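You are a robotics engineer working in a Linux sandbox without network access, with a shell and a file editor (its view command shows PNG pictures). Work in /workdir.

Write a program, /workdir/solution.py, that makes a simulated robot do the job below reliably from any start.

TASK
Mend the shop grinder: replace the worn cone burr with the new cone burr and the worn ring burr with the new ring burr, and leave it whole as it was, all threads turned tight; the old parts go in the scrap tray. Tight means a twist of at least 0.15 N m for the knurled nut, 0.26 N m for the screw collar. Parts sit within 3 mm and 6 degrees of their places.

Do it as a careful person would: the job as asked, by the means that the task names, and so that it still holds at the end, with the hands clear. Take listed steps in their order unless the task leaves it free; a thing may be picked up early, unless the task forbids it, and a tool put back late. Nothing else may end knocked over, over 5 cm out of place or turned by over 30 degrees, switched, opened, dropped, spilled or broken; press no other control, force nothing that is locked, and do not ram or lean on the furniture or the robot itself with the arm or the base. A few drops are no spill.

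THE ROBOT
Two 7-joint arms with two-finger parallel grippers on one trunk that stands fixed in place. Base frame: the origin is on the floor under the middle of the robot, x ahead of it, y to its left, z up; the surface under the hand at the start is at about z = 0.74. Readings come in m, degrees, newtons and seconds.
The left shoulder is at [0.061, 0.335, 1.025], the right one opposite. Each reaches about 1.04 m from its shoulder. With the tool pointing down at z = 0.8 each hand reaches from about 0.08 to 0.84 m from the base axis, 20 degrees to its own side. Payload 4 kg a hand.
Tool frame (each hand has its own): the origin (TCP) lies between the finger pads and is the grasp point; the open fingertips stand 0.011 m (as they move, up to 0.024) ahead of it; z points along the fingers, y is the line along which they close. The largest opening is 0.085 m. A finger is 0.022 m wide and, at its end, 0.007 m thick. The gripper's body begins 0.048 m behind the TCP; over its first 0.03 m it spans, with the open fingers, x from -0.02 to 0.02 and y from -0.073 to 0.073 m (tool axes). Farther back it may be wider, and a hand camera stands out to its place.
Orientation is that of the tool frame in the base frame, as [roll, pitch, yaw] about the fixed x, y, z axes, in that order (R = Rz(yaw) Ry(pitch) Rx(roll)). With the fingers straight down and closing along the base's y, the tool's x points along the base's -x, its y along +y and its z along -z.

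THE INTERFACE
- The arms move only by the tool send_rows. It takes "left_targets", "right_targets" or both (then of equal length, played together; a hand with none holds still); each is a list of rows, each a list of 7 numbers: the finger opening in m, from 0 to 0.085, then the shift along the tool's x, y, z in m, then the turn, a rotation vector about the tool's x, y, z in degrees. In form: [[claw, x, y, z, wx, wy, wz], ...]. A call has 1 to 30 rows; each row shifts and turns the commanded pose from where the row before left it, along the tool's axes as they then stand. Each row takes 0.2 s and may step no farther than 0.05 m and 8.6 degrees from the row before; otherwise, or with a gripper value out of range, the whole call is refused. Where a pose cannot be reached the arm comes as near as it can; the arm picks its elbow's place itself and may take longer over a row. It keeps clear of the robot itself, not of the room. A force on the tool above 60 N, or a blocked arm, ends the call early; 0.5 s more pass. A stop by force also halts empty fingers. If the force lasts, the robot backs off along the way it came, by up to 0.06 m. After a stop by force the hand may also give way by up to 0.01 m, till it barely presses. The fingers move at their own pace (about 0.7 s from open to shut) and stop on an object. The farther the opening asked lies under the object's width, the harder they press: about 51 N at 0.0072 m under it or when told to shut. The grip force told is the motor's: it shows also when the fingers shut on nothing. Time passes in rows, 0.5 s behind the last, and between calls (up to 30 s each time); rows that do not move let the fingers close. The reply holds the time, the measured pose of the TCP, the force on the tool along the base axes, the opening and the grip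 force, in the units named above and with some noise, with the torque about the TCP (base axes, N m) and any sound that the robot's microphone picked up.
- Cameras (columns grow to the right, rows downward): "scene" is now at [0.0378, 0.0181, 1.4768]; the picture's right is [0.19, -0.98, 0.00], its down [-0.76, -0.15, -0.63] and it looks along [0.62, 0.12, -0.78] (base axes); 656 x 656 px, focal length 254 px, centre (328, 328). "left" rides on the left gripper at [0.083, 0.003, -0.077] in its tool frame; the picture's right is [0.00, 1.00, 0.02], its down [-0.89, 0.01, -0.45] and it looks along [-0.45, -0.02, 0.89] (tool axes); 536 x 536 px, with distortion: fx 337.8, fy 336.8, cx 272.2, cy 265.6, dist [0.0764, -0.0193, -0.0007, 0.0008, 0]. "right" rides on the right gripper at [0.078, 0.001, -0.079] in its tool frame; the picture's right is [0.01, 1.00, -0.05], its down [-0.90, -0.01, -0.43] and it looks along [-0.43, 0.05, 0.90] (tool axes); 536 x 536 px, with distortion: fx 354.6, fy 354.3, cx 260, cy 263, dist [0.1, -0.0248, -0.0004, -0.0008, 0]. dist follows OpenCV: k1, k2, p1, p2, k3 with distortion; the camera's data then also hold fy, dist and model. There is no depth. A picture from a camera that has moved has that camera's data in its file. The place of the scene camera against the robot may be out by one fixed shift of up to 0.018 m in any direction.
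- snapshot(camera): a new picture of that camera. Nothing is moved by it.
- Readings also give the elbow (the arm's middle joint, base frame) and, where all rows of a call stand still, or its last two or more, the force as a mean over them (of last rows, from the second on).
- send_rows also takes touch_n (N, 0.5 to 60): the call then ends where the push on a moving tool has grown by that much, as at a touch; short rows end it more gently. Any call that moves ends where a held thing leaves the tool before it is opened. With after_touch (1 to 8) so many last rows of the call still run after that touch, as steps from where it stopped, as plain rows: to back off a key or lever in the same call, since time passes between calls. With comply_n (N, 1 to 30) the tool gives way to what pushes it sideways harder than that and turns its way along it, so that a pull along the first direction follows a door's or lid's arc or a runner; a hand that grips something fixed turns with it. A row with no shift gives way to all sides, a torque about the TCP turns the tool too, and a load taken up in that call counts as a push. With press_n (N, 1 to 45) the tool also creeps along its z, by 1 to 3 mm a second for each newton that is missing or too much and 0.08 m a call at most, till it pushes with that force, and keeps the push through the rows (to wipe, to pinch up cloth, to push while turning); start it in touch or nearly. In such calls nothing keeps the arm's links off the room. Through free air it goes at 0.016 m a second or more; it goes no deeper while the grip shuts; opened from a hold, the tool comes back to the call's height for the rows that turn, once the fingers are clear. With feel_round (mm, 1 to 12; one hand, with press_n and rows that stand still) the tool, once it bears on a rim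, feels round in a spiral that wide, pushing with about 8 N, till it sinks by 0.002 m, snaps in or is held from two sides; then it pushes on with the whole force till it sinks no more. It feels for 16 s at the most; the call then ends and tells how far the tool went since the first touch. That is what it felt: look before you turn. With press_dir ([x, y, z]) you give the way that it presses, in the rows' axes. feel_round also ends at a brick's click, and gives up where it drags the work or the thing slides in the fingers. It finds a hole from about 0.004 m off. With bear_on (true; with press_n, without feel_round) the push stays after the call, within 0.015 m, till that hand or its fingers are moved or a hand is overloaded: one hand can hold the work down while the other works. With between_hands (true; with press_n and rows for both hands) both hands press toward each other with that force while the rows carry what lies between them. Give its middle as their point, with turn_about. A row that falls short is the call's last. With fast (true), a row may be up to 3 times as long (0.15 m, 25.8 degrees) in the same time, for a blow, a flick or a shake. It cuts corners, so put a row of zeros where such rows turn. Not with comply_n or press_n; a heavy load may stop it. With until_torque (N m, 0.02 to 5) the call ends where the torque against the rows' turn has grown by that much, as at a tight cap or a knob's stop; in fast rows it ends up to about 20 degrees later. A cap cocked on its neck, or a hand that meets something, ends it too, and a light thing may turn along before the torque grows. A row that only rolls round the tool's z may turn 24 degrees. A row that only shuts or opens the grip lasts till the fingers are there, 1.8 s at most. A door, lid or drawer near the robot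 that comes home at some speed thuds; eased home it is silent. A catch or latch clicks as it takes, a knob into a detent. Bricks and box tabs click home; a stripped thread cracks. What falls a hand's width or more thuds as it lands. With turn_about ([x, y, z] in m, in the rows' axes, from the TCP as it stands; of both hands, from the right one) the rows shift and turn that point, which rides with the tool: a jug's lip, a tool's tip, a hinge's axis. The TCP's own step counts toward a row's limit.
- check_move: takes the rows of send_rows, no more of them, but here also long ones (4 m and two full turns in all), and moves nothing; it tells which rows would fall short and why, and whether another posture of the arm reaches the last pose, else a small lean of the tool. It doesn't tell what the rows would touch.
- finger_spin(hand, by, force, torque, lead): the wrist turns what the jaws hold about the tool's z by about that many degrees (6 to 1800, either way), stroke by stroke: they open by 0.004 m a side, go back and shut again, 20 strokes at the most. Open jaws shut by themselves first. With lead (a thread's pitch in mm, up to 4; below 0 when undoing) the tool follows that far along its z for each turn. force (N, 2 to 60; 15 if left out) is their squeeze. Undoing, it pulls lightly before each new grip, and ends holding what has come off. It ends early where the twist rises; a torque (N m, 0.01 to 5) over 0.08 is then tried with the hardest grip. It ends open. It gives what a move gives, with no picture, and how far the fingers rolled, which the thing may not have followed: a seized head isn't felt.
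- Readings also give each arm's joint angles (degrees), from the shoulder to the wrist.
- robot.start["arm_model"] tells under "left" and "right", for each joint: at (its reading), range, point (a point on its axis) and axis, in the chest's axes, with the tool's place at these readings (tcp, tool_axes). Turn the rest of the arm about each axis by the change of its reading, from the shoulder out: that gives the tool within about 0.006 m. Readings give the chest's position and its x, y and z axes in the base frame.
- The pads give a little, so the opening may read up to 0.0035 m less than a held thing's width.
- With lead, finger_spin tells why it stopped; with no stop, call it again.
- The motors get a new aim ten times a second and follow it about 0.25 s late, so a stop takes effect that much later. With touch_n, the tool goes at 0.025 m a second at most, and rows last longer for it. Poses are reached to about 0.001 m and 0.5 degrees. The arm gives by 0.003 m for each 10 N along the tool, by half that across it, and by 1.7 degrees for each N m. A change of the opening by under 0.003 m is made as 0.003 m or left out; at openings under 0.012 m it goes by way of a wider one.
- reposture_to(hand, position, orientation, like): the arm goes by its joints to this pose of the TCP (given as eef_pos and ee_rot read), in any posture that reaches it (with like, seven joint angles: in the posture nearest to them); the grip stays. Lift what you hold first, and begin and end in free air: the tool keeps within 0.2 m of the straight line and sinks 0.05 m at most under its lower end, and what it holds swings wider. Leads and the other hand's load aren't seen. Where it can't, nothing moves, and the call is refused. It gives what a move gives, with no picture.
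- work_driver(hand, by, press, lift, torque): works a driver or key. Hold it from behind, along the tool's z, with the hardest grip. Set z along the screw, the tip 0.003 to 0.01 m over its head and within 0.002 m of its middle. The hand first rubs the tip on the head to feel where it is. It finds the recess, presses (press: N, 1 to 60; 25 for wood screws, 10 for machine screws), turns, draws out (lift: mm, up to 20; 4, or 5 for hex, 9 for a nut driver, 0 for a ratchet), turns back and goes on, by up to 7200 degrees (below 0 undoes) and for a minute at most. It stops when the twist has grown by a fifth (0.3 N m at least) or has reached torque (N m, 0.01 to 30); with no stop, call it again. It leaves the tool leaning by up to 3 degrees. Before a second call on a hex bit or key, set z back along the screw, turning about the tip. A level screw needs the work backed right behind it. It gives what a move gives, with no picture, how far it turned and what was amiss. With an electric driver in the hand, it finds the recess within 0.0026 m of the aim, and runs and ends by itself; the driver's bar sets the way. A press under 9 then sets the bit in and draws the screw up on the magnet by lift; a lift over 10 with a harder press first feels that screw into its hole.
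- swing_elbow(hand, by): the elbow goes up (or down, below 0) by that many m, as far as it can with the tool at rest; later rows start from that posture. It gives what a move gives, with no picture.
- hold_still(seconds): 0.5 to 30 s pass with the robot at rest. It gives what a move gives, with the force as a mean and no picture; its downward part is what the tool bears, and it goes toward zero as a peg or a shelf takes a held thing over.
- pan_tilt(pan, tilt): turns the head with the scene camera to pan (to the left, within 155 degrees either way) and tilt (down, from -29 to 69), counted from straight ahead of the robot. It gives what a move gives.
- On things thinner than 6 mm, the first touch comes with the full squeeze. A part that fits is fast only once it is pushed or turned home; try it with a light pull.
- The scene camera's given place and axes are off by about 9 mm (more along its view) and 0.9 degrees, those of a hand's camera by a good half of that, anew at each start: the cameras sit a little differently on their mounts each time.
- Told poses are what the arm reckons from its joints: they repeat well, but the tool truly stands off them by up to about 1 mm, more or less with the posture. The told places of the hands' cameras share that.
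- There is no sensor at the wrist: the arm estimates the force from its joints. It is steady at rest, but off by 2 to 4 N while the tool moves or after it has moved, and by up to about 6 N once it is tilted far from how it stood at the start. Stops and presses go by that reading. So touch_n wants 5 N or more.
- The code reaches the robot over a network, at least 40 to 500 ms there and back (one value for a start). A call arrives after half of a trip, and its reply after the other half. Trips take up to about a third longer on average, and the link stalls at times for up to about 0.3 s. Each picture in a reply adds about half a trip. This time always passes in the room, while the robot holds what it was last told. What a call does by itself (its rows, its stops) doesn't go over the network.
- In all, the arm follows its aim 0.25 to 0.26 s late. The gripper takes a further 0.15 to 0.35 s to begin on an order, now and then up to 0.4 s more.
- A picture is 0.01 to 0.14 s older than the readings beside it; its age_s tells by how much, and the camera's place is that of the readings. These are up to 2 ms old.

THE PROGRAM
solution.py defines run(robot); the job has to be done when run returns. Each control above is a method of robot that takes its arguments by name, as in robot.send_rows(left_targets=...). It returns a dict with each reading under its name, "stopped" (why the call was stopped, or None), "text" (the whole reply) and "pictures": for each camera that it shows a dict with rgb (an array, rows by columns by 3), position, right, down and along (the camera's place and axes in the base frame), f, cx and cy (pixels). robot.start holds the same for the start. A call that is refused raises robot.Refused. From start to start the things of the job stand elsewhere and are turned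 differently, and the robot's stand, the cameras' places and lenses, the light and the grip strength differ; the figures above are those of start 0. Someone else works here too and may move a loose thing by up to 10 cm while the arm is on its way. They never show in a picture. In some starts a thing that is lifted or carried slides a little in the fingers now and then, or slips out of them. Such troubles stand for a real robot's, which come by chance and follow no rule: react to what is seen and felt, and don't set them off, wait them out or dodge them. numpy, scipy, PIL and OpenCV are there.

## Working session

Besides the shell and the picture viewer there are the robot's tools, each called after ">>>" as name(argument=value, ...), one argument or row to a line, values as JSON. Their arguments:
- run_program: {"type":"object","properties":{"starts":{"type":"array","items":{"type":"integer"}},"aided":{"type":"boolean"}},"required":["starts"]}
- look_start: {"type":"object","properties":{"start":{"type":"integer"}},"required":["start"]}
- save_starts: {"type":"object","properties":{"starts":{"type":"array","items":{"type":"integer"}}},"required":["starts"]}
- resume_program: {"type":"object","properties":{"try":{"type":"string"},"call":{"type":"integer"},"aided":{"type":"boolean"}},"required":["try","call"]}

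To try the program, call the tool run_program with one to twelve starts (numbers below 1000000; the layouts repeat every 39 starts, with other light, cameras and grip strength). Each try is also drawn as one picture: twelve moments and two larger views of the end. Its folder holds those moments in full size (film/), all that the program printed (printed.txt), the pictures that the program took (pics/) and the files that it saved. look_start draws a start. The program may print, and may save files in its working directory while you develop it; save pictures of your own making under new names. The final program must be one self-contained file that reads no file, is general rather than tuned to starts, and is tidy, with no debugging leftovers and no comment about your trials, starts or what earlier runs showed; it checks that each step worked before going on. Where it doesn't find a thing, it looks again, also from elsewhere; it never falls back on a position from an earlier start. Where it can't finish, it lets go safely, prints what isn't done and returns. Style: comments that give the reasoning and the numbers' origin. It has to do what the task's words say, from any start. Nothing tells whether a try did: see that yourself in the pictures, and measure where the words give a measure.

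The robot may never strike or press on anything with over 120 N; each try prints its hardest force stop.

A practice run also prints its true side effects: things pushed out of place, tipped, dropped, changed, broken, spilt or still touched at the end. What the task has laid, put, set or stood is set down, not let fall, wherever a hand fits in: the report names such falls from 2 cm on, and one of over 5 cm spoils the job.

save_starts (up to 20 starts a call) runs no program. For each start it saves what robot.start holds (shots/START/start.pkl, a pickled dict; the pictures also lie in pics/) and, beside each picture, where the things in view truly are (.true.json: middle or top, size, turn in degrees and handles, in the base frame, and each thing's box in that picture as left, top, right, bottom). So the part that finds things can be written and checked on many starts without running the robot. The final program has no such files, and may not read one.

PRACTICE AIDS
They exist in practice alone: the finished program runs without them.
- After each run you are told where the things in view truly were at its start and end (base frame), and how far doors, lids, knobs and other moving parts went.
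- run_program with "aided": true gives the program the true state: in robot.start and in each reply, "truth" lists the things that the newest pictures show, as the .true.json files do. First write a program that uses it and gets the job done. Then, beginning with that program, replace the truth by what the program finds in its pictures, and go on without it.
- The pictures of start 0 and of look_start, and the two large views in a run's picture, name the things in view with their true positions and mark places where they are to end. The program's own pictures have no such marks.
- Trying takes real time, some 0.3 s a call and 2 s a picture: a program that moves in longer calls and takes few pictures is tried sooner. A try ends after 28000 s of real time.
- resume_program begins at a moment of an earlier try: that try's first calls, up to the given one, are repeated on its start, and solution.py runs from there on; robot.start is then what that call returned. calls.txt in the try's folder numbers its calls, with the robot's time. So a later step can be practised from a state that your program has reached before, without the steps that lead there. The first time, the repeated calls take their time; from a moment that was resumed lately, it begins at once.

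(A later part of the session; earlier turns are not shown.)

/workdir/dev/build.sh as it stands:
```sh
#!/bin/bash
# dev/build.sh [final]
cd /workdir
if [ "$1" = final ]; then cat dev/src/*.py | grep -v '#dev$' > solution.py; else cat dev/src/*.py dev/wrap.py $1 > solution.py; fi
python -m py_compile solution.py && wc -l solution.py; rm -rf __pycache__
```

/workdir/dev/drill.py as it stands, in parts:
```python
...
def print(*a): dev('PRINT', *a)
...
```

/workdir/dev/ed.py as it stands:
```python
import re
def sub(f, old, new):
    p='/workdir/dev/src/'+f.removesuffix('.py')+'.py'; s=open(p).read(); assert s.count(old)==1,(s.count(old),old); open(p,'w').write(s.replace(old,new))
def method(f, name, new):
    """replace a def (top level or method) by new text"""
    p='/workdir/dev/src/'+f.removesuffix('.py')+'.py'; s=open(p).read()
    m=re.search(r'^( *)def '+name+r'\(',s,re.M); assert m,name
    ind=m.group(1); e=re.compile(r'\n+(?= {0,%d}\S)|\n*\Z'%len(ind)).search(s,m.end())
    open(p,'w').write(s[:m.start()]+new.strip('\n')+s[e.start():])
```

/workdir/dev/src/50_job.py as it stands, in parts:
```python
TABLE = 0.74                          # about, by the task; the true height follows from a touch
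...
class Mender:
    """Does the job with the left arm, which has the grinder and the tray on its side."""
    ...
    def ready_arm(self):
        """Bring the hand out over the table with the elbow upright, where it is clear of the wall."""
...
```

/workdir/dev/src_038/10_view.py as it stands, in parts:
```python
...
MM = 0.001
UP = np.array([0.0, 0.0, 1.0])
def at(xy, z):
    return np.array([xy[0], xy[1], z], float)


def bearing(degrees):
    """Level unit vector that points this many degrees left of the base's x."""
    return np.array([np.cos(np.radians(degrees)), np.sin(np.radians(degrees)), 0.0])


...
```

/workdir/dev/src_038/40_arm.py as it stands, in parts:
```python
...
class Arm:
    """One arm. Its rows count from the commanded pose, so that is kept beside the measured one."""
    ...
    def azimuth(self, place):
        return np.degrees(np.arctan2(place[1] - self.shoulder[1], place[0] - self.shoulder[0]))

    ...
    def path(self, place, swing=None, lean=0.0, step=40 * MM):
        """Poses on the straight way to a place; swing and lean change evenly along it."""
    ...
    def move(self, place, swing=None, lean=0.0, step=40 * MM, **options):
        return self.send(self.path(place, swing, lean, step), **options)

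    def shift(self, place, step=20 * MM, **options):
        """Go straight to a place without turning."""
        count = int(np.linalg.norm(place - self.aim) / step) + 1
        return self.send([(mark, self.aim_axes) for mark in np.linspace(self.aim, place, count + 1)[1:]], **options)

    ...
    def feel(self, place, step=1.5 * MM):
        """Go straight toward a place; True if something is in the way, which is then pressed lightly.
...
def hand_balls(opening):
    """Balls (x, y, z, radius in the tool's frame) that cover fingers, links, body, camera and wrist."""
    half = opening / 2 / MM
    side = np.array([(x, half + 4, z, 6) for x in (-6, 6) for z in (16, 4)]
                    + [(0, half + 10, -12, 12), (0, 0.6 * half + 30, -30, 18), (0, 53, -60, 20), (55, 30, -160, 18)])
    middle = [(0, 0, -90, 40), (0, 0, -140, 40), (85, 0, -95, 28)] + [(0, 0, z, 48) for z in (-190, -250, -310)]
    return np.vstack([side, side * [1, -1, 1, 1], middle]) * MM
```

```bash
cd /workdir && for s in 219 223 230; do echo == $s; grep -E "^(DRILL|grip (spacer|nut)|PRINT|FALLEN|set (spacer|nut))" runs/040_start$s/log.txt | awk '/DRILL/{n=4} /PRINT|FALLEN/{print} n>0{print; n--}' | cut -c1-120; done; echo == 226; grep -n -E "^(DRILL|carry|pick|PRINT|FALLEN|set |tip|sighting)|= bean hopper|= knurled nut.*tilt [1-9]" runs/040_start226/log.txt | awk -F: '$1>900' | cut -c1-150 | head -120
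```

```text
== 219
PRINT Beginning this step anew, as the nut slipped out of the fingers.
DRILL spacer 30
grip spacer -1.0
set spacer True [0.8599 0.0452 0.3176]
grip spacer 0.2
DRILL nut 44
grip nut 0.6
set nut True [0.7248 0.1906 0.1516]
grip nut 0.6
== 223
DRILL spacer 30
grip spacer -7.9
grip spacer -7.9
grip spacer 0.1
DRILL spacer 30
grip spacer 0.1
set spacer True [ 0.6568 -0.6952 -0.6617]
DRILL spacer 44
grip spacer 0.1
set spacer True [ 0.3076 -0.1458  0.0131]
DRILL spacer 44
grip spacer 0.1
set spacer True [ 0.0273 -0.0278  0.1383]
DRILL spacer 44
grip spacer 0.1
set spacer True [ 0.5604 -0.4819  0.2654]
DRILL spacer 44
grip spacer 0.1
PRINT Beginning this step anew, as the spacer slipped out of the fingers.
PRINT Beginning this step anew, as the spacer slipped out of the fingers.
grip spacer 0.5
DRILL nut 15
grip nut 0.6
set nut True [0.2763 0.6385 0.1314]
grip nut -1.0
PRINT Beginning this step anew, as the new ring burr slipped out of the fingers.
== 230
DRILL spacer 15
grip spacer 0.2
set spacer True [ 0.1495 -0.6258 -0.3965]
grip spacer -0.5
DRILL nut 44
grip nut 0.3
set nut True [ 0.4491 -0.3681 -0.2761]
grip nut -0.7
== 226
934:set new cone burr True [ 0.1629 -0.4011  0.582 ]
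951:pick new cone burr 240.0 0.0 0.0242
999:carry spacer 0 elbow -0.0046
1013:pick spacer 180.0 0.0 0.013
1058:carry nut 0 elbow 0.0016
1072:pick nut 225.0 0.0 0.0193
1082:        = knurled nut [0.607, -0.086, 0.74] yaw 35.0 tilt 180 [0.731, 0.749]
1085:        = knurled nut [0.607, -0.086, 0.76] yaw 35.0 tilt 180 [0.751, 0.769]
1088:        = knurled nut [0.606, -0.086, 0.934] yaw 35.0 tilt 179 [0.925, 0.943]
1090:        = knurled nut [0.634, 0.106, 0.935] yaw 141.0 tilt 180 [0.926, 0.944]
1092:        = knurled nut [0.634, 0.105, 0.916] yaw 141.0 tilt 180 [0.907, 0.925]
1094:        = knurled nut [0.635, 0.106, 0.913] yaw 141.0 tilt 180 [0.905, 0.922]
1096:        = knurled nut [0.634, 0.106, 0.911] yaw 141.0 tilt 180 [0.903, 0.92]
1098:        = knurled nut [0.635, 0.105, 0.91] yaw 141.0 tilt 180 [0.901, 0.919]
1100:        = knurled nut [0.636, 0.106, 0.91] yaw 141.0 tilt 180 [0.902, 0.919]
1102:        = knurled nut [0.635, 0.105, 0.91] yaw 141.0 tilt 180 [0.901, 0.919]
1104:        = knurled nut [0.635, 0.106, 0.91] yaw 141.0 tilt 180 [0.901, 0.919]
1106:        = knurled nut [0.635, 0.106, 0.909] yaw 141.0 tilt 180 [0.9, 0.918]
1109:        = knurled nut [0.635, 0.105, 0.901] yaw 140.0 tilt 180 [0.892, 0.91]
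1113:        = knurled nut [0.635, 0.105, 0.9] yaw -106.0 tilt 180 [0.891, 0.909]
1115:        = knurled nut [0.635, 0.105, 0.9] yaw -131.0 tilt 180 [0.891, 0.909]
1123:        = knurled nut [0.635, 0.105, 0.9] yaw -17.0 tilt 180 [0.891, 0.908]
1125:        = knurled nut [0.635, 0.105, 0.899] yaw -42.0 tilt 180 [0.891, 0.908]
1133:        = knurled nut [0.635, 0.105, 0.899] yaw 72.0 tilt 180 [0.89, 0.908]
1135:        = knurled nut [0.635, 0.105, 0.899] yaw 47.0 tilt 180 [0.89, 0.908]
1143:        = knurled nut [0.635, 0.105, 0.898] yaw 161.0 tilt 180 [0.889, 0.907]
1145:        = knurled nut [0.635, 0.105, 0.898] yaw 137.0 tilt 180 [0.889, 0.907]
1153:        = knurled nut [0.635, 0.105, 0.897] yaw -109.0 tilt 180 [0.889, 0.906]
1155:        = knurled nut [0.635, 0.105, 0.897] yaw -133.0 tilt 180 [0.888, 0.906]
1161:        = knurled nut [0.635, 0.105, 0.897] yaw -134.0 tilt 180 [0.888, 0.906]
1164:        = knurled nut [0.635, 0.105, 0.897] yaw -19.0 tilt 180 [0.888, 0.905]
1166:        = knurled nut [0.635, 0.105, 0.897] yaw -44.0 tilt 180 [0.888, 0.905]
1174:        = knurled nut [0.635, 0.105, 0.896] yaw 70.0 tilt 180 [0.887, 0.905]
1176:        = knurled nut [0.635, 0.105, 0.896] yaw 46.0 tilt 180 [0.887, 0.905]
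1178:        = knurled nut [0.635, 0.105, 0.896] yaw 45.0 tilt 180 [0.887, 0.905]
1185:        = knurled nut [0.635, 0.105, 0.895] yaw 160.0 tilt 180 [0.886, 0.904]
1187:        = knurled nut [0.635, 0.105, 0.895] yaw 136.0 tilt 180 [0.886, 0.904]
1189:        = knurled nut [0.635, 0.105, 0.895] yaw 135.0 tilt 180 [0.886, 0.904]
1194:        = knurled nut [0.635, 0.105, 0.895] yaw 136.0 tilt 180 [0.886, 0.904]
1197:        = knurled nut [0.635, 0.105, 0.895] yaw 113.0 tilt 180 [0.886, 0.904]
1199:        = knurled nut [0.635, 0.105, 0.895] yaw 112.0 tilt 180 [0.886, 0.904]
1222:        = knurled nut [0.635, 0.105, 0.895] yaw 109.0 tilt 180 [0.886, 0.904]
1237:carry new ring burr 0 elbow 0.0089
1250:pick new ring burr 165.0 0.0 0.0255
1296:carry collar 0 elbow 0.0096
1309:pick collar 180.0 0.0 0.0276
1465:carry hopper 0 elbow 0.0139
1490:sighting hopper [ 0.5193 -0.034 ] 0.5008 foot
1514:sighting hopper [ 0.5193 -0.034 ] 0.5008 foot
1538:sighting hopper [ 0.5193 -0.034 ] 0.5008 foot
1564:sighting hopper [ 0.5208 -0.034 ] 0.5299 foot
1575:PRINT Beginning this step anew, as the hopper is not to be found.
1578:carry hopper 1 elbow 0.0686
1610:sighting hopper [ 0.5208 -0.034 ] 0.5046 foot
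1638:sighting hopper [ 0.5208 -0.034 ] 0.5046 foot
1666:sighting hopper [ 0.5208 -0.034 ] 0.5046 foot
1696:sighting hopper [ 0.5208 -0.034 ] 0.534 foot
1711:PRINT Beginning this step anew, as the hopper is not to be found.
1714:carry hopper 2 elbow 0.0286
1746:sighting hopper [ 0.5208 -0.034 ] 0.5037 foot
1774:sighting hopper [ 0.5208 -0.034 ] 0.5037 foot
1802:sighting hopper [ 0.5208 -0.034 ] 0.5037 foot
1832:sighting hopper [ 0.5208 -0.034 ] 0.5254 foot
1847:PRINT Beginning this step anew, as the hopper is not to be found.
1850:carry hopper 3 elbow 0.0934
1882:sighting hopper [ 0.5208 -0.034 ] 0.5022 foot
1910:sighting hopper [ 0.5208 -0.034 ] 0.5022 foot
1938:sighting hopper [ 0.5208 -0.034 ] 0.5022 foot
1968:sighting hopper [ 0.5208 -0.034 ] 0.5329 foot
1983:PRINT Beginning this step anew, as the hopper is not to be found.
1986:carry hopper 4 elbow -0.0871
2018:sighting hopper [ 0.5193 -0.034 ] 0.4975 foot
2046:sighting hopper [ 0.5193 -0.034 ] 0.4975 foot
2074:sighting hopper [ 0.5193 -0.034 ] 0.4975 foot
2104:sighting hopper [ 0.5208 -0.034 ] 0.5238 foot
2119:PRINT Beginning this step anew, as the hopper is not to be found.
2120:PRINT Stopped, as the hopper gave trouble 5 times. Not done: fit the hopper, fit the lid.
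```

```bash
cd /workdir && L=runs/040_start226/log.txt; grep -n -E "^(DRILL|carry|pick|PRINT|FALLEN|set |tip|sighting|slide)|= bean hopper" $L | awk -F: '$1<900' | cut -c1-150 | sed -n '3,70p'; sed -n '1465,1502p' $L | grep -v "send n" | cut -c1-200
```

```text
87:sighting new cone burr [ 0.7086 -0.0265] 0.8962 foot
89:carry lid 0 elbow -0.0131
101:pick lid 180.0 0.0 0.0131
134:set lid True [ 1.0731 -0.2888  0.331 ]
139:carry hopper 0 elbow -0.0317
153:pick hopper 180.0 0.0 0.0604
165:        = bean hopper [0.636, 0.105, 0.947] yaw -95.0 tilt 0 [0.901, 0.993]
168:        = bean hopper [0.635, 0.105, 0.971] yaw -95.0 tilt 0 [0.925, 1.017]
172:        = bean hopper [0.503, -0.028, 0.971] yaw -98.0 tilt 0 [0.925, 1.017]
175:        = bean hopper [0.502, -0.029, 0.875] yaw -98.0 tilt 0 [0.829, 0.921]
178:        = bean hopper [0.502, -0.029, 0.826] yaw -98.0 tilt 0 [0.779, 0.872]
181:        = bean hopper [0.503, -0.029, 0.791] yaw -98.0 tilt 0 [0.745, 0.837]
186:        = bean hopper [0.503, -0.029, 0.784] yaw -98.0 tilt 0 [0.738, 0.83]
189:        = bean hopper [0.503, -0.029, 0.782] yaw -98.0 tilt 1 [0.736, 0.829]
192:        = bean hopper [0.503, -0.029, 0.777] yaw -98.0 tilt 0 [0.731, 0.824]
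196:set hopper True [0.1909 0.1507 0.6565]
198:        = bean hopper [0.504, -0.022, 0.777] yaw -100.0 tilt 0 [0.731, 0.824]
202:        = bean hopper [0.504, -0.023, 0.777] yaw -100.0 tilt 0 [0.731, 0.823]
227:carry collar 0 elbow -0.0125
239:pick collar 45.0 0.0 0.0128
365:set collar True [ 0.6959 -0.5223  0.4019]
375:carry worn ring burr 0 elbow -0.0215
389:pick worn ring burr 180.0 0.0 0.01
425:set worn ring burr True [-0.3387 -0.4169 -0.1382]
435:carry nut 0 elbow -0.0147
449:pick nut 45.0 0.0 0.0084
574:PRINT Beginning this step anew, as the nut slipped out of the fingers.
577:carry nut 1 elbow 0.0017
605:sighting nut [ 0.6292 -0.168 ] 0.7967 foot
624:DRILL nut 44
625:pick nut 180 44 0.0035
629:        = bean hopper [0.499, -0.015, 0.78] yaw -100.0 tilt 12 [0.72, 0.841]
632:        = bean hopper [0.51, -0.021, 0.78] yaw -105.0 tilt 34 [0.702, 0.859]
635:        = bean hopper [0.511, -0.022, 0.78] yaw -105.0 tilt 35 [0.701, 0.859]
644:PRINT Beginning this step anew, as there is no room for the nut.
667:set nut True [ 0.0167 -0.1907  7.3917]
671:slide nut 8.5 0.3018
692:set nut True [-0.1215 -0.506   7.3917]
697:carry nut 2 elbow 0.0183
727:sighting nut [ 0.6095 -0.0373] 0.8408 foot
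742:pick nut 180.0 0.0 0.013
775:set nut True [ 0.0801 -0.4394 -0.3094]
780:carry spacer 0 elbow -0.0167
792:pick spacer 165.0 0.0 0.0065
815:set spacer True [ 0.9364 -0.5832  0.0241]
826:carry worn cone burr 0 elbow -0.0285
840:pick worn cone burr 120.0 0.0 0.01
873:set worn cone burr True [ 0.1664  0.1426 -0.0565]
883:carry new cone burr 0 elbow -0.0262
carry hopper 0 elbow 0.0139
travel [ 0.5028 -0.0295  0.8868] 135.0 0.0 level 0.218
  872 snapshot {'camera': 'left'}
travel [ 0.5028 -0.0295  0.8868] 225.0 0.0 level 0.156
  875 snapshot {'camera': 'left'}
inspect hopper 0.1557 [0.26 0.24 0.19 0.18 0.15 0.14 0.14 0.14 0.12 0.12] {'foot': 0.26}
travel [ 0.5398 -0.0093  1.1162] 180 20 level 0.385
  879 snapshot {'camera': 'left'}
        = spacer ring [0.635, 0.105, 0.882] yaw -81.0 tilt 0 [0.878, 0.886]
travel [0.4525 0.0417 1.1162] 180 20 level 0.385
  882 snapshot {'camera': 'left'}
travel [ 0.4555 -0.0569  1.1162] 180 20 level 0.385
  885 snapshot {'camera': 'left'}
sighting hopper [ 0.5193 -0.034 ] 0.5008 foot
travel [ 0.5193 -0.034   0.8868] 225.0 0.0 level 0.385
  889 snapshot {'camera': 'left'}
travel [ 0.5193 -0.034   0.8868] 135.0 0.0 level 0.156
  892 snapshot {'camera': 'left'}
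inspect hopper 0.1557 [0.27 0.26 0.29 0.28 0.27 0.25 0.25 0.24 0.23 0.25] {'foot': 0.29}
travel [0.5244 0.0664 1.1162] 180 20 level 0.385
```

```bash
cd /workdir && L=runs/040_start226/log.txt; sed -n '190,204p;624,645p' $L | cut -c1-210; for r in 020 022 024 028 031 032 038 040; do cat runs/${r}_*/printed.txt | grep -o "the [a-z ]* slipped" ; done | sort | uniq -c; ls -d runs/0{20,22,24,28,31,32,38,40}_* | wc -l; grep -l "hopper slipped\|lid slipped" runs/*/printed.txt
```

```text
        = finger guard [0.502, -0.029, 0.781] yaw -98.0 tilt 1 [0.749, 0.814]
  101 send n=12 c=0.0 {'touch_n': 6} t=168.3 p=[0.5194 0.0181 0.8201] r=[179.9 -0.2 -19.6] w=0.0022 g=62.9 F=[1.3 -0.2 2.2] T=[-0.08 0.15 0.08] q3=4.1 stopped in row 7 (left hand): the force on the tool changed
        = bean hopper [0.503, -0.029, 0.777] yaw -98.0 tilt 0 [0.731, 0.824]
        = finger guard [0.502, -0.029, 0.776] yaw -98.0 tilt 0 [0.744, 0.809]
  102 send n=1 c=0.0  t=169.3 p=[0.5197 0.0183 0.8199] r=[179.7 -0.1 -19.7] w=0.0022 g=62.2 F=[0.5 0.1 5.8] T=[-0.05 0.21 0.06] q3=3.9  
        = finger guard [0.503, -0.029, 0.776] yaw -98.0 tilt 0 [0.744, 0.809]
set hopper True [0.1909 0.1507 0.6565]
  103 send n=1 c=14.5  t=171.0 p=[0.5197 0.0184 0.8201] r=[179.7 -0.1 -19.7] w=0.0148 g=0.1 F=[1.0 -0.5 2.8] T=[-0.05 0.02 0.1] q3=4.0  
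        = bean hopper [0.504, -0.022, 0.777] yaw -100.0 tilt 0 [0.731, 0.824]
        = finger guard [0.503, -0.022, 0.776] yaw -100.0 tilt 0 [0.744, 0.809]
VS hopper [ 0.5028 -0.0295  0.732 ] [-1.2 -7.5  1. ]
  104 send n=6 c=14.5  t=172.9 p=[0.5192 0.018 0.8691] r=[180.0 -0.5 -19.7] w=0.0148 g=0.1 F=[3.6 -0.1 0.9] T=[-0.07 0.61 0.04] q3=4.3  
        = bean hopper [0.504, -0.023, 0.777] yaw -100.0 tilt 0 [0.731, 0.823]
        = finger guard [0.503, -0.022, 0.776] yaw -100.0 tilt 0 [0.744, 0.808]
travel [0.6346 0.1048 0.9485] 315.0 0.0 level 0.217
DRILL nut 44
pick nut 180 44 0.0035
travel [ 0.5957 -0.1375  0.7908] 180 44 level 0.167
  368 send n=20 c=32.5  t=744.1 p=[0.5954 -0.1373 0.8972] r=[-179.7 -44.0 -41.8] w=0.0326 g=0.1 F=[4.0 -1.5 1.3] T=[-0.04 0.63 -0.09] q3=-0.9  
  369 send n=4 c=32.5  t=745.6 p=[0.5951 -0.137 0.7907] r=[-179.8 -43.9 -41.6] w=0.0326 g=0.0 F=[3.2 -3.7 2.6] T=[-0.02 0.64 0.13] q3=4.5  
        = bean hopper [0.499, -0.015, 0.78] yaw -100.0 tilt 12 [0.72, 0.841]
        = finger guard [0.499, -0.015, 0.779] yaw -100.0 tilt 12 [0.739, 0.819]
  370 send n=7 c=32.5 {'touch_n': 6} t=747.8 p=[0.6123 -0.1517 0.7676] r=[-179.9 -44.0 -41.5] w=0.0326 g=0.1 F=[4.1 -1.7 0.8] T=[-0.03 0.56 -0.13] q3=4.1  
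        = bean hopper [0.51, -0.021, 0.78] yaw -105.0 tilt 34 [0.702, 0.859]
        = finger guard [0.51, -0.021, 0.779] yaw -105.0 tilt 34 [0.73, 0.827]
  371 send n=1 c=32.5  t=748.8 p=[0.6137 -0.1536 0.7658] r=[-179.9 -44.0 -41.5] w=0.0326 g=0.1 F=[3.5 -1.0 0.7] T=[-0.27 0.52 -0.03] q3=4.1  
        = bean hopper [0.511, -0.022, 0.78] yaw -105.0 tilt 35 [0.701, 0.859]
        = finger guard [0.511, -0.022, 0.779] yaw -105.0 tilt 35 [0.73, 0.827]
  372 send n=2 c=32.5 {'touch_n': 6} t=750.0 p=[0.6167 -0.1561 0.7616] r=[-179.9 -44.0 -41.5] w=0.0326 g=0.1 F=[3.3 -2.1 1.8] T=[-0.02 0.55 -0.1] q3=4.0  
  373 send n=1 c=32.5  t=750.9 p=[0.6178 -0.1567 0.7604] r=[-179.9 -44.0 -41.5] w=0.0326 g=0.1 F=[3.0 -0.2 2.0] T=[-0.2 0.56 -0.23] q3=4.0  
  374 send n=5 c=32.5 {'touch_n': 6} t=752.7 p=[0.621 -0.1601 0.7564] r=[-179.9 -44.0 -41.5] w=0.0326 g=0.1 F=[4.3 -2.2 1.5] T=[-0.02 0.52 -0.17] q3=3.9  
  375 send n=1 c=13.5  t=754.7 p=[0.621 -0.1599 0.7566] r=[-179.8 -44.0 -41.5] w=0.0215 g=67.5 F=[4.6 -2.0 1.5] T=[-0.04 0.55 -0.18] q3=3.9  
grip nut -0.0
  376 send n=3 c=13.5  t=756.0 p=[0.621 -0.1593 0.7765] r=[-179.8 -44.0 -41.5] w=0.0215 g=67.4 F=[4.3 -2.9 -0.8] T=[-0.16 0.39 -0.17] q3=3.2  
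        = knurled nut [0.63, -0.166, 0.76] yaw -56.0 tilt 180 [0.751, 0.769]
PRINT Beginning this step anew, as there is no room for the nut.
  377 send n=7 c=13.5 {'touch_n': 6} t=758.5 p=[0.6209 -0.16 0.7865] r=[-179.8 -44.0 -41.5] w=0.0215 g=66.8 F=[3.9 -3.1 -0.4] T=[-0.1 0.42 -0.09] q3=2.8  
      1 the collar slipped
      1 the hopper slipped
      1 the lid slipped
      1 the new cone burr slipped
      1 the new ring burr slipped
      9 the nut slipped
      2 the spacer slipped
      2 the worn cone burr slipped
      3 the worn ring burr slipped
80
runs/020_start31/printed.txt
runs/021_start31/printed.txt
runs/022_start12/printed.txt
runs/023_start18/printed.txt
```

```bash
cd /workdir && p=runs/040_start226/pics; ls $p | grep png | sort -n | tr '\n' ' ' | cut -c1-1100
```

```text
000_left.png 000_right.png 000_scene.png 002_scene.png 007_left.png 011_left.png 015_left.png 019_left.png 023_left.png 033_left.png 036_left.png 041_left.png 046_left.png 051_left.png 054_left.png 058_left.png 100_left.png 104_left.png 133_left.png 136_left.png 140_left.png 143_left.png 250_left.png 287_left.png 387_left.png 390_left.png 393_left.png 397_left.png 400_left.png 404_left.png 408_left.png 413_left.png 416_left.png 439_left.png 459_left.png 464_left.png 468_left.png 471_left.png 474_left.png 478_left.png 484_left.png 540_left.png 576_left.png 581_left.png 586_left.png 612_left.png 615_left.png 649_left.png 652_left.png 685_left.png 688_left.png 796_left.png 799_left.png 831_left.png 834_left.png 937_left.png 940_left.png 944_left.png 947_left.png 950_left.png 954_left.png 957_left.png 962_left.png 965_left.png 968_left.png 972_left.png 975_left.png 979_left.png 982_left.png 985_left.png 989_left.png 992_left.png 996_left.png 1000_left.png 1004_left.png 1008_left.png 1011_left.png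 1021_left.png 1024_left.png 1027_left.png 1031_left.png 1034_left.png 1037_left.png 1041_lef
```

```bash
cd /workdir && cat > dev/p11.py <<'EOF'
def run(robot):
    t = [t for t in robot.start['truth'] if t['name'] == 'hopper lid'][0]
    knob = at(t['centre'], t['foot_top_z'][1])
    m = Mender(robot); arm = m.arm
    Arm(robot, "right").move(np.array([0.35, -0.42, 1.18]), 320)
    m.axis = at(knob, TABLE); m.ready_arm()
    out = bearing(arm.azimuth(knob)); arm.claw = 0.032
    arm.move(knob + UP * 0.13, 180, 20)
    for swing in (180, 90):
        res = []
        for d in (0.03, 0.05, 0.07, 0.09, 0.11, 0.13, 0.15, 0.18):
            arm.move(knob + out * d + UP * 0.11, swing, 89)
            hit = arm.feel(knob + out * d + UP * 0.01, 3 * MM)
            res.append((d, hit, np.round((knob - arm.place) @ arm.axes / MM).tolist()))
            arm.shift(knob + out * d + UP * 0.11)
        _b.print(swing, res)
    raise SystemExit
EOF
dev/build.sh dev/p11.py
```

```text
1677 solution.py
```

>>> run_program(
  starts=[219],
  aided=true,
)

```text
start 219: the program ran to its end; ended at 171 s after 71 calls; force stops 0; side effects: none; picture: runs/041_start219/film.png
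truly, at the start (base frame, m): new cone burr middle [0.755, 0.087, 0.752], turned 156.0 degrees; new ring burr middle [0.686, 0.154, 0.751], turned 89.0 degrees; bean hopper middle [0.693, 0.27, 0.951], turned -85.0 degrees; hopper lid middle [0.693, 0.27, 1.008], turned -85.0 degrees; screw collar middle [0.693, 0.27, 0.888], turned -85.0 degrees; scrap tray top [0.778, 0.465, 0.743], turned -66.0 degrees; outlet gate middle [0.581, -0.092, 0.786], turned -65.0 degrees; slotted block middle [0.581, -0.092, 0.752], turned -65.0 degrees
truly, at the end (base frame, m): new cone burr middle [0.755, 0.087, 0.752], turned 156.0 degrees; new ring burr middle [0.686, 0.154, 0.751], turned 89.0 degrees; bean hopper middle [0.693, 0.27, 0.951], turned -85.0 degrees; hopper lid middle [0.692, 0.27, 1.008], turned -86.0 degrees; screw collar middle [0.693, 0.27, 0.888], turned -85.0 degrees; scrap tray top [0.778, 0.465, 0.743], turned -66.0 degrees; washing-up liquid middle [0.979, 0.354, 0.834], turned 148.0 degrees; leaflet middle [0.956, 0.03, 0.867], turned -83.0 degrees
180 [(0.03, np.False_, [-11.0, -1.0, -30.0]), (0.05, True, [-31.0, 0.0, -49.0]), (0.07, True, [-32.0, -0.0, -69.0]), (0.09, True, [-53.0, -0.0, -89.0]), (0.11, True, [-53.0, -0.0, -109.0]), (0.13, True, [-53.0, -0.0, -129.0]), (0.15, True, [-38.0, -0.0, -150.0]), (0.18, True, [-36.0, 0.0, -180.0])]
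90 [(0.03, True, [-1.0, 53.0, -29.0]), (0.05, True, [-1.0, 61.0, -49.0]), (0.07, True, [-1.0, 66.0, -70.0]), (0.09, True, [-1.0, 50.0, -90.0]), (0.11, True, [-1.0, 45.0, -110.0]), (0.13, True, [-1.0, 41.0, -130.0]), (0.15, True, [-1.0, 38.0, -150.0]), (0.18, True, [-1.0, 36.0, -179.0])]
```

```bash
cd /workdir && cat > /tmp/e.py <<'EOF'
import sys; sys.path.insert(0, 'dev')
from ed import *
sub('40_arm', '''    return np.vstack([side, side * [1, -1, 1, 1], middle]) * MM''', '''    bulge = [(-33, 0, z, 22) for z in (-98, -120)]   # opposite the camera the body stands out 53 mm
    return np.vstack([side, side * [1, -1, 1, 1], middle, bulge]) * MM''')
EOF
python /tmp/e.py; L=runs/040_start223/log.txt; n=$(grep -n "DRILL spacer" $L | head -1 | cut -d: -f1); sed -n "$((n-3)),$((n+22))p" $L | cut -c1-150; n=$(grep -n "PRINT.*spacer" $L | head -1 | cut -d: -f1); echo ...; sed -n "$((n-9)),$((n+3))p" $L | cut -c1-200; grep -h -A5 "^set hopper" runs/03[12]_*/log.txt | grep "^VS hopper" | sed 's/.*\] \[/[/' | tr '\n' ' '
```

```text
inspect spacer 0.09 [0.6  0.77 0.62 0.5  0.43 0.46 0.4  0.31 0.28 0.3 ] {'foot': 0.77}
inspect dz 0.0427 [0.93 0.94]
VS spacer [0.6767 0.1471 0.7492] [-0.3  0.1  0.2]
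DRILL spacer 30
pick spacer 180 30 0.0115
travel [0.653  0.1543 0.8109] 180 30 level 0.09
  463 send n=9 c=30.1  t=902.5 p=[0.6536 0.1536 0.8398] r=[-179.9 -30.2 -17.0] w=0.03 g=0.0 F=[-0.1 -1.9 -2.1] T=[0.1 -0.26 0.01] q3=2.2  
  464 send n=1 c=30.1  t=903.6 p=[0.6529 0.154 0.8113] r=[-180.0 -30.2 -16.9] w=0.03 g=0.2 F=[-1.3 -0.9 0.0] T=[-0.01 -0.17 0.0] q3=0.9  
        = spacer ring [0.7, 0.108, 0.753] yaw -102.0 tilt 0 [0.749, 0.757]
  465 send n=5 c=30.1 {'touch_n': 6} t=905.4 p=[0.6647 0.1502 0.7896] r=[-180.0 -30.1 -16.9] w=0.03 g=0.0 F=[-1.9 0.5 -0.8] T=[-0.27 -0.31 0.01] q3=0.
        = spacer ring [0.727, 0.063, 0.753] yaw -104.0 tilt 0 [0.749, 0.757]
  466 send n=1 c=30.1  t=906.3 p=[0.6657 0.1504 0.7881] r=[-180.0 -30.1 -16.9] w=0.03 g=0.0 F=[-1.7 -0.8 -0.6] T=[-0.2 -0.29 0.12] q3=0.5  
  467 send n=2 c=30.1 {'touch_n': 6} t=907.5 p=[0.6684 0.1503 0.7826] r=[-180.0 -30.1 -16.9] w=0.03 g=0.0 F=[-1.7 -1.7 -0.7] T=[0.05 -0.34 0.14] q3=0.
  468 send n=1 c=30.1  t=908.4 p=[0.6697 0.1484 0.7816] r=[179.9 -29.7 -16.9] w=0.03 g=0.0 F=[-0.6 -0.9 0.3] T=[0.0 -0.13 0.02] q3=0.4  
  469 send n=5 c=30.1 {'touch_n': 6} t=910.2 p=[0.6723 0.1476 0.7761] r=[179.9 -29.7 -16.9] w=0.03 g=0.1 F=[-3.0 -0.6 -0.8] T=[-0.08 -0.39 0.1] q3=0.3
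  470 send n=1 c=11.1  t=911.5 p=[0.6723 0.1475 0.776] r=[179.9 -29.7 -16.9] w=0.0112 g=0.2 F=[-3.0 -0.6 -0.8] T=[-0.09 -0.4 0.11] q3=0.4  
grip spacer -7.9
  471 send n=1 c=30.1  t=912.9 p=[0.6723 0.1475 0.776] r=[179.9 -29.7 -16.9] w=0.03 g=0.1 F=[-3.0 -0.6 -0.9] T=[-0.08 -0.4 0.11] q3=0.4  
  472 send n=1 c=30.1  t=913.8 p=[0.6722 0.1476 0.7782] r=[179.9 -29.7 -16.9] w=0.03 g=0.1 F=[-1.0 -1.4 -1.2] T=[-0.02 -0.2 0.06] q3=0.4  
  473 send n=1 c=11.1  t=915.1 p=[0.6723 0.1476 0.778] r=[179.9 -29.7 -16.9] w=0.0112 g=0.0 F=[-0.9 -1.4 -1.3] T=[-0.01 -0.2 0.05] q3=0.4  
grip spacer -7.9
  474 send n=1 c=30.1  t=916.5 p=[0.6723 0.1476 0.778] r=[179.9 -29.7 -16.9] w=0.03 g=0.0 F=[-0.9 -1.4 -1.2] T=[0.0 -0.2 0.05] q3=0.4  
  475 send n=1 c=30.1  t=917.4 p=[0.672 0.1478 0.7811] r=[179.9 -29.7 -16.9] w=0.03 g=0.1 F=[-1.5 -1.7 -1.9] T=[-0.02 -0.21 0.06] q3=0.5  
  476 send n=4 c=30.1  t=919.0 p=[0.6577 0.1522 0.8073] r=[179.9 -29.7 -16.9] w=0.03 g=0.1 F=[-1.6 -1.2 -1.9] T=[-0.08 -0.29 0.07] q3=0.8  
travel [0.6767 0.1471 0.8392] 225.0 0.0 level 0.09
  477 send n=2 c=85.0  t=920.6 p=[0.6582 0.1522 0.8399] r=[179.9 -29.8 -16.8] w=0.0852 g=0.1 F=[-2.0 -1.1 -1.4] T=[-0.17 -0.2 0.0] q3=2.1  
...
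  649 send n=1 c=30.1  t=1178.1 p=[0.4432 -0.1598 0.7799] r=[-179.6 -44.1 -52.4] w=0.0308 g=0.0 F=[-1.3 -0.6 -0.2] T=[-0.1 0.05 -0.04] q3=14.6  
  650 send n=5 c=30.1 {'touch_n': 6} t=1179.8 p=[0.4459 -0.1628 0.7753] r=[-179.7 -44.1 -52.4] w=0.0308 g=0.1 F=[-3.1 0.0 -0.8] T=[-0.21 -0.04 0.09] q3=14.4  
  651 send n=1 c=11.1  t=1181.4 p=[0.4458 -0.1627 0.7752] r=[-179.7 -44.1 -52.4] w=0.0192 g=35.6 F=[-3.1 -0.1 -0.8] T=[-0.19 -0.04 0.09] q3=14.4  
grip spacer 0.1
  652 send n=3 c=11.1  t=1182.8 p=[0.4456 -0.1629 0.7956] r=[-179.7 -44.1 -52.4] w=0.0192 g=35.9 F=[-1.5 0.1 -1.3] T=[-0.2 -0.06 -0.07] q3=13.8  
        = spacer ring [0.452, -0.171, 0.774] yaw -130.0 tilt 0 [0.77, 0.777]
travel [ 0.4459 -0.1621  0.8754] 180 44 level 0.126
  653 send n=3 c=11.1  t=1184.4 p=[0.445 -0.1629 0.8769] r=[-179.6 -44.0 -52.5] w=0.0112 g=0.0 F=[-2.1 -0.9 -1.5] T=[-0.13 -0.1 0.08] q3=9.2 stopped in row 3 (left hand): the held thing left the tool;
        = spacer ring [0.461, -0.16, 0.753] yaw -92.0 tilt 2 [0.749, 0.758]
PRINT Beginning this step anew, as the spacer slipped out of the fingers.
  654 send n=1 c=21.1  t=1185.5 p=[0.4451 -0.1628 0.8771] r=[-179.6 -44.0 -52.4] w=0.0216 g=0.1 F=[-2.0 -0.9 -1.5] T=[-0.13 -0.09 0.08] q3=9.2  
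        = spacer ring [0.461, -0.16, 0.753] yaw -90.0 tilt 0 [0.749, 0.757]
  655 send n=9 c=21.1  t=1188.1 p=[0.4453 -0.1624 0.9173] r=[-179.6 -44.0 -52.4] w=0.0216 g=0.1 F=[-0.9 -0.6 -1.0] T=[-0.2 -0.02 0.05] q3=4.8  
[1.  0.1 0.5] [-1.4  0.2  0.1] [-1.5 -0.4  1.1] [-0.2 -0.7  0.5] [0.4 0.1 0. ] [-0.3  0.5 -0.4] [-1.  -1.4  1.8] [-0.1 -0.5  1.6] [0.  0.7 0.3] [-0.4  1.1  0.3] [0.3 0.8 1.3] [-0.5 -2.   0.1] [ 0.2 -0.7  0.4] [0.6 0.1 0.3] [-0.1  0.9  0.2] [-0.3  0.2  0.6] [0.1 1.2 1.2] [-0.2  1.5 -0.5] [ 0.7 -0.1  1.2] [-0.3 -0.1  0.8] [1.3 1.1 0.4] [ 0.3  0.5 -0.7] [ 0.8 -1.3  1.1] [-0.   0.4  1.4] 
```

```bash
cd /workdir && dev/build.sh final && python dev/lint.py solution.py; awk 'length>120 {print FNR": "length}' solution.py; diff dev/final_038.py solution.py; cp solution.py dev/final_042.py
```

```text
1585 solution.py
undefined trouble
836c836,837
<     return np.vstack([side, side * [1, -1, 1, 1], middle]) * MM
---
>     bulge = [(-33, 0, z, 22) for z in (-98, -120)]   # opposite the camera the body stands out 53 mm
>     return np.vstack([side, side * [1, -1, 1, 1], middle, bulge]) * MM
1164,1165c1165,1171
<         arm = self.arm
<         place = arm.place_for(part.foot + UP * part.waist, part.in_jaws, swing, lean)
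---
>         arm, offset = self.arm, part.in_jaws
>         if lean > 8 and part.face == "foot":
>             # A leaning finger dips its near corner, 11 mm off its middle. A flat part is taken so
>             # far toward that corner that it just clears the table.
>             cosine, sine, _ = bearing(lean)
>             offset = offset - [max(11 * MM - (part.waist - 5 * MM * cosine) / sine, 0), 0, 0]
>         place = arm.place_for(part.foot + UP * part.waist, offset, swing, lean)
```

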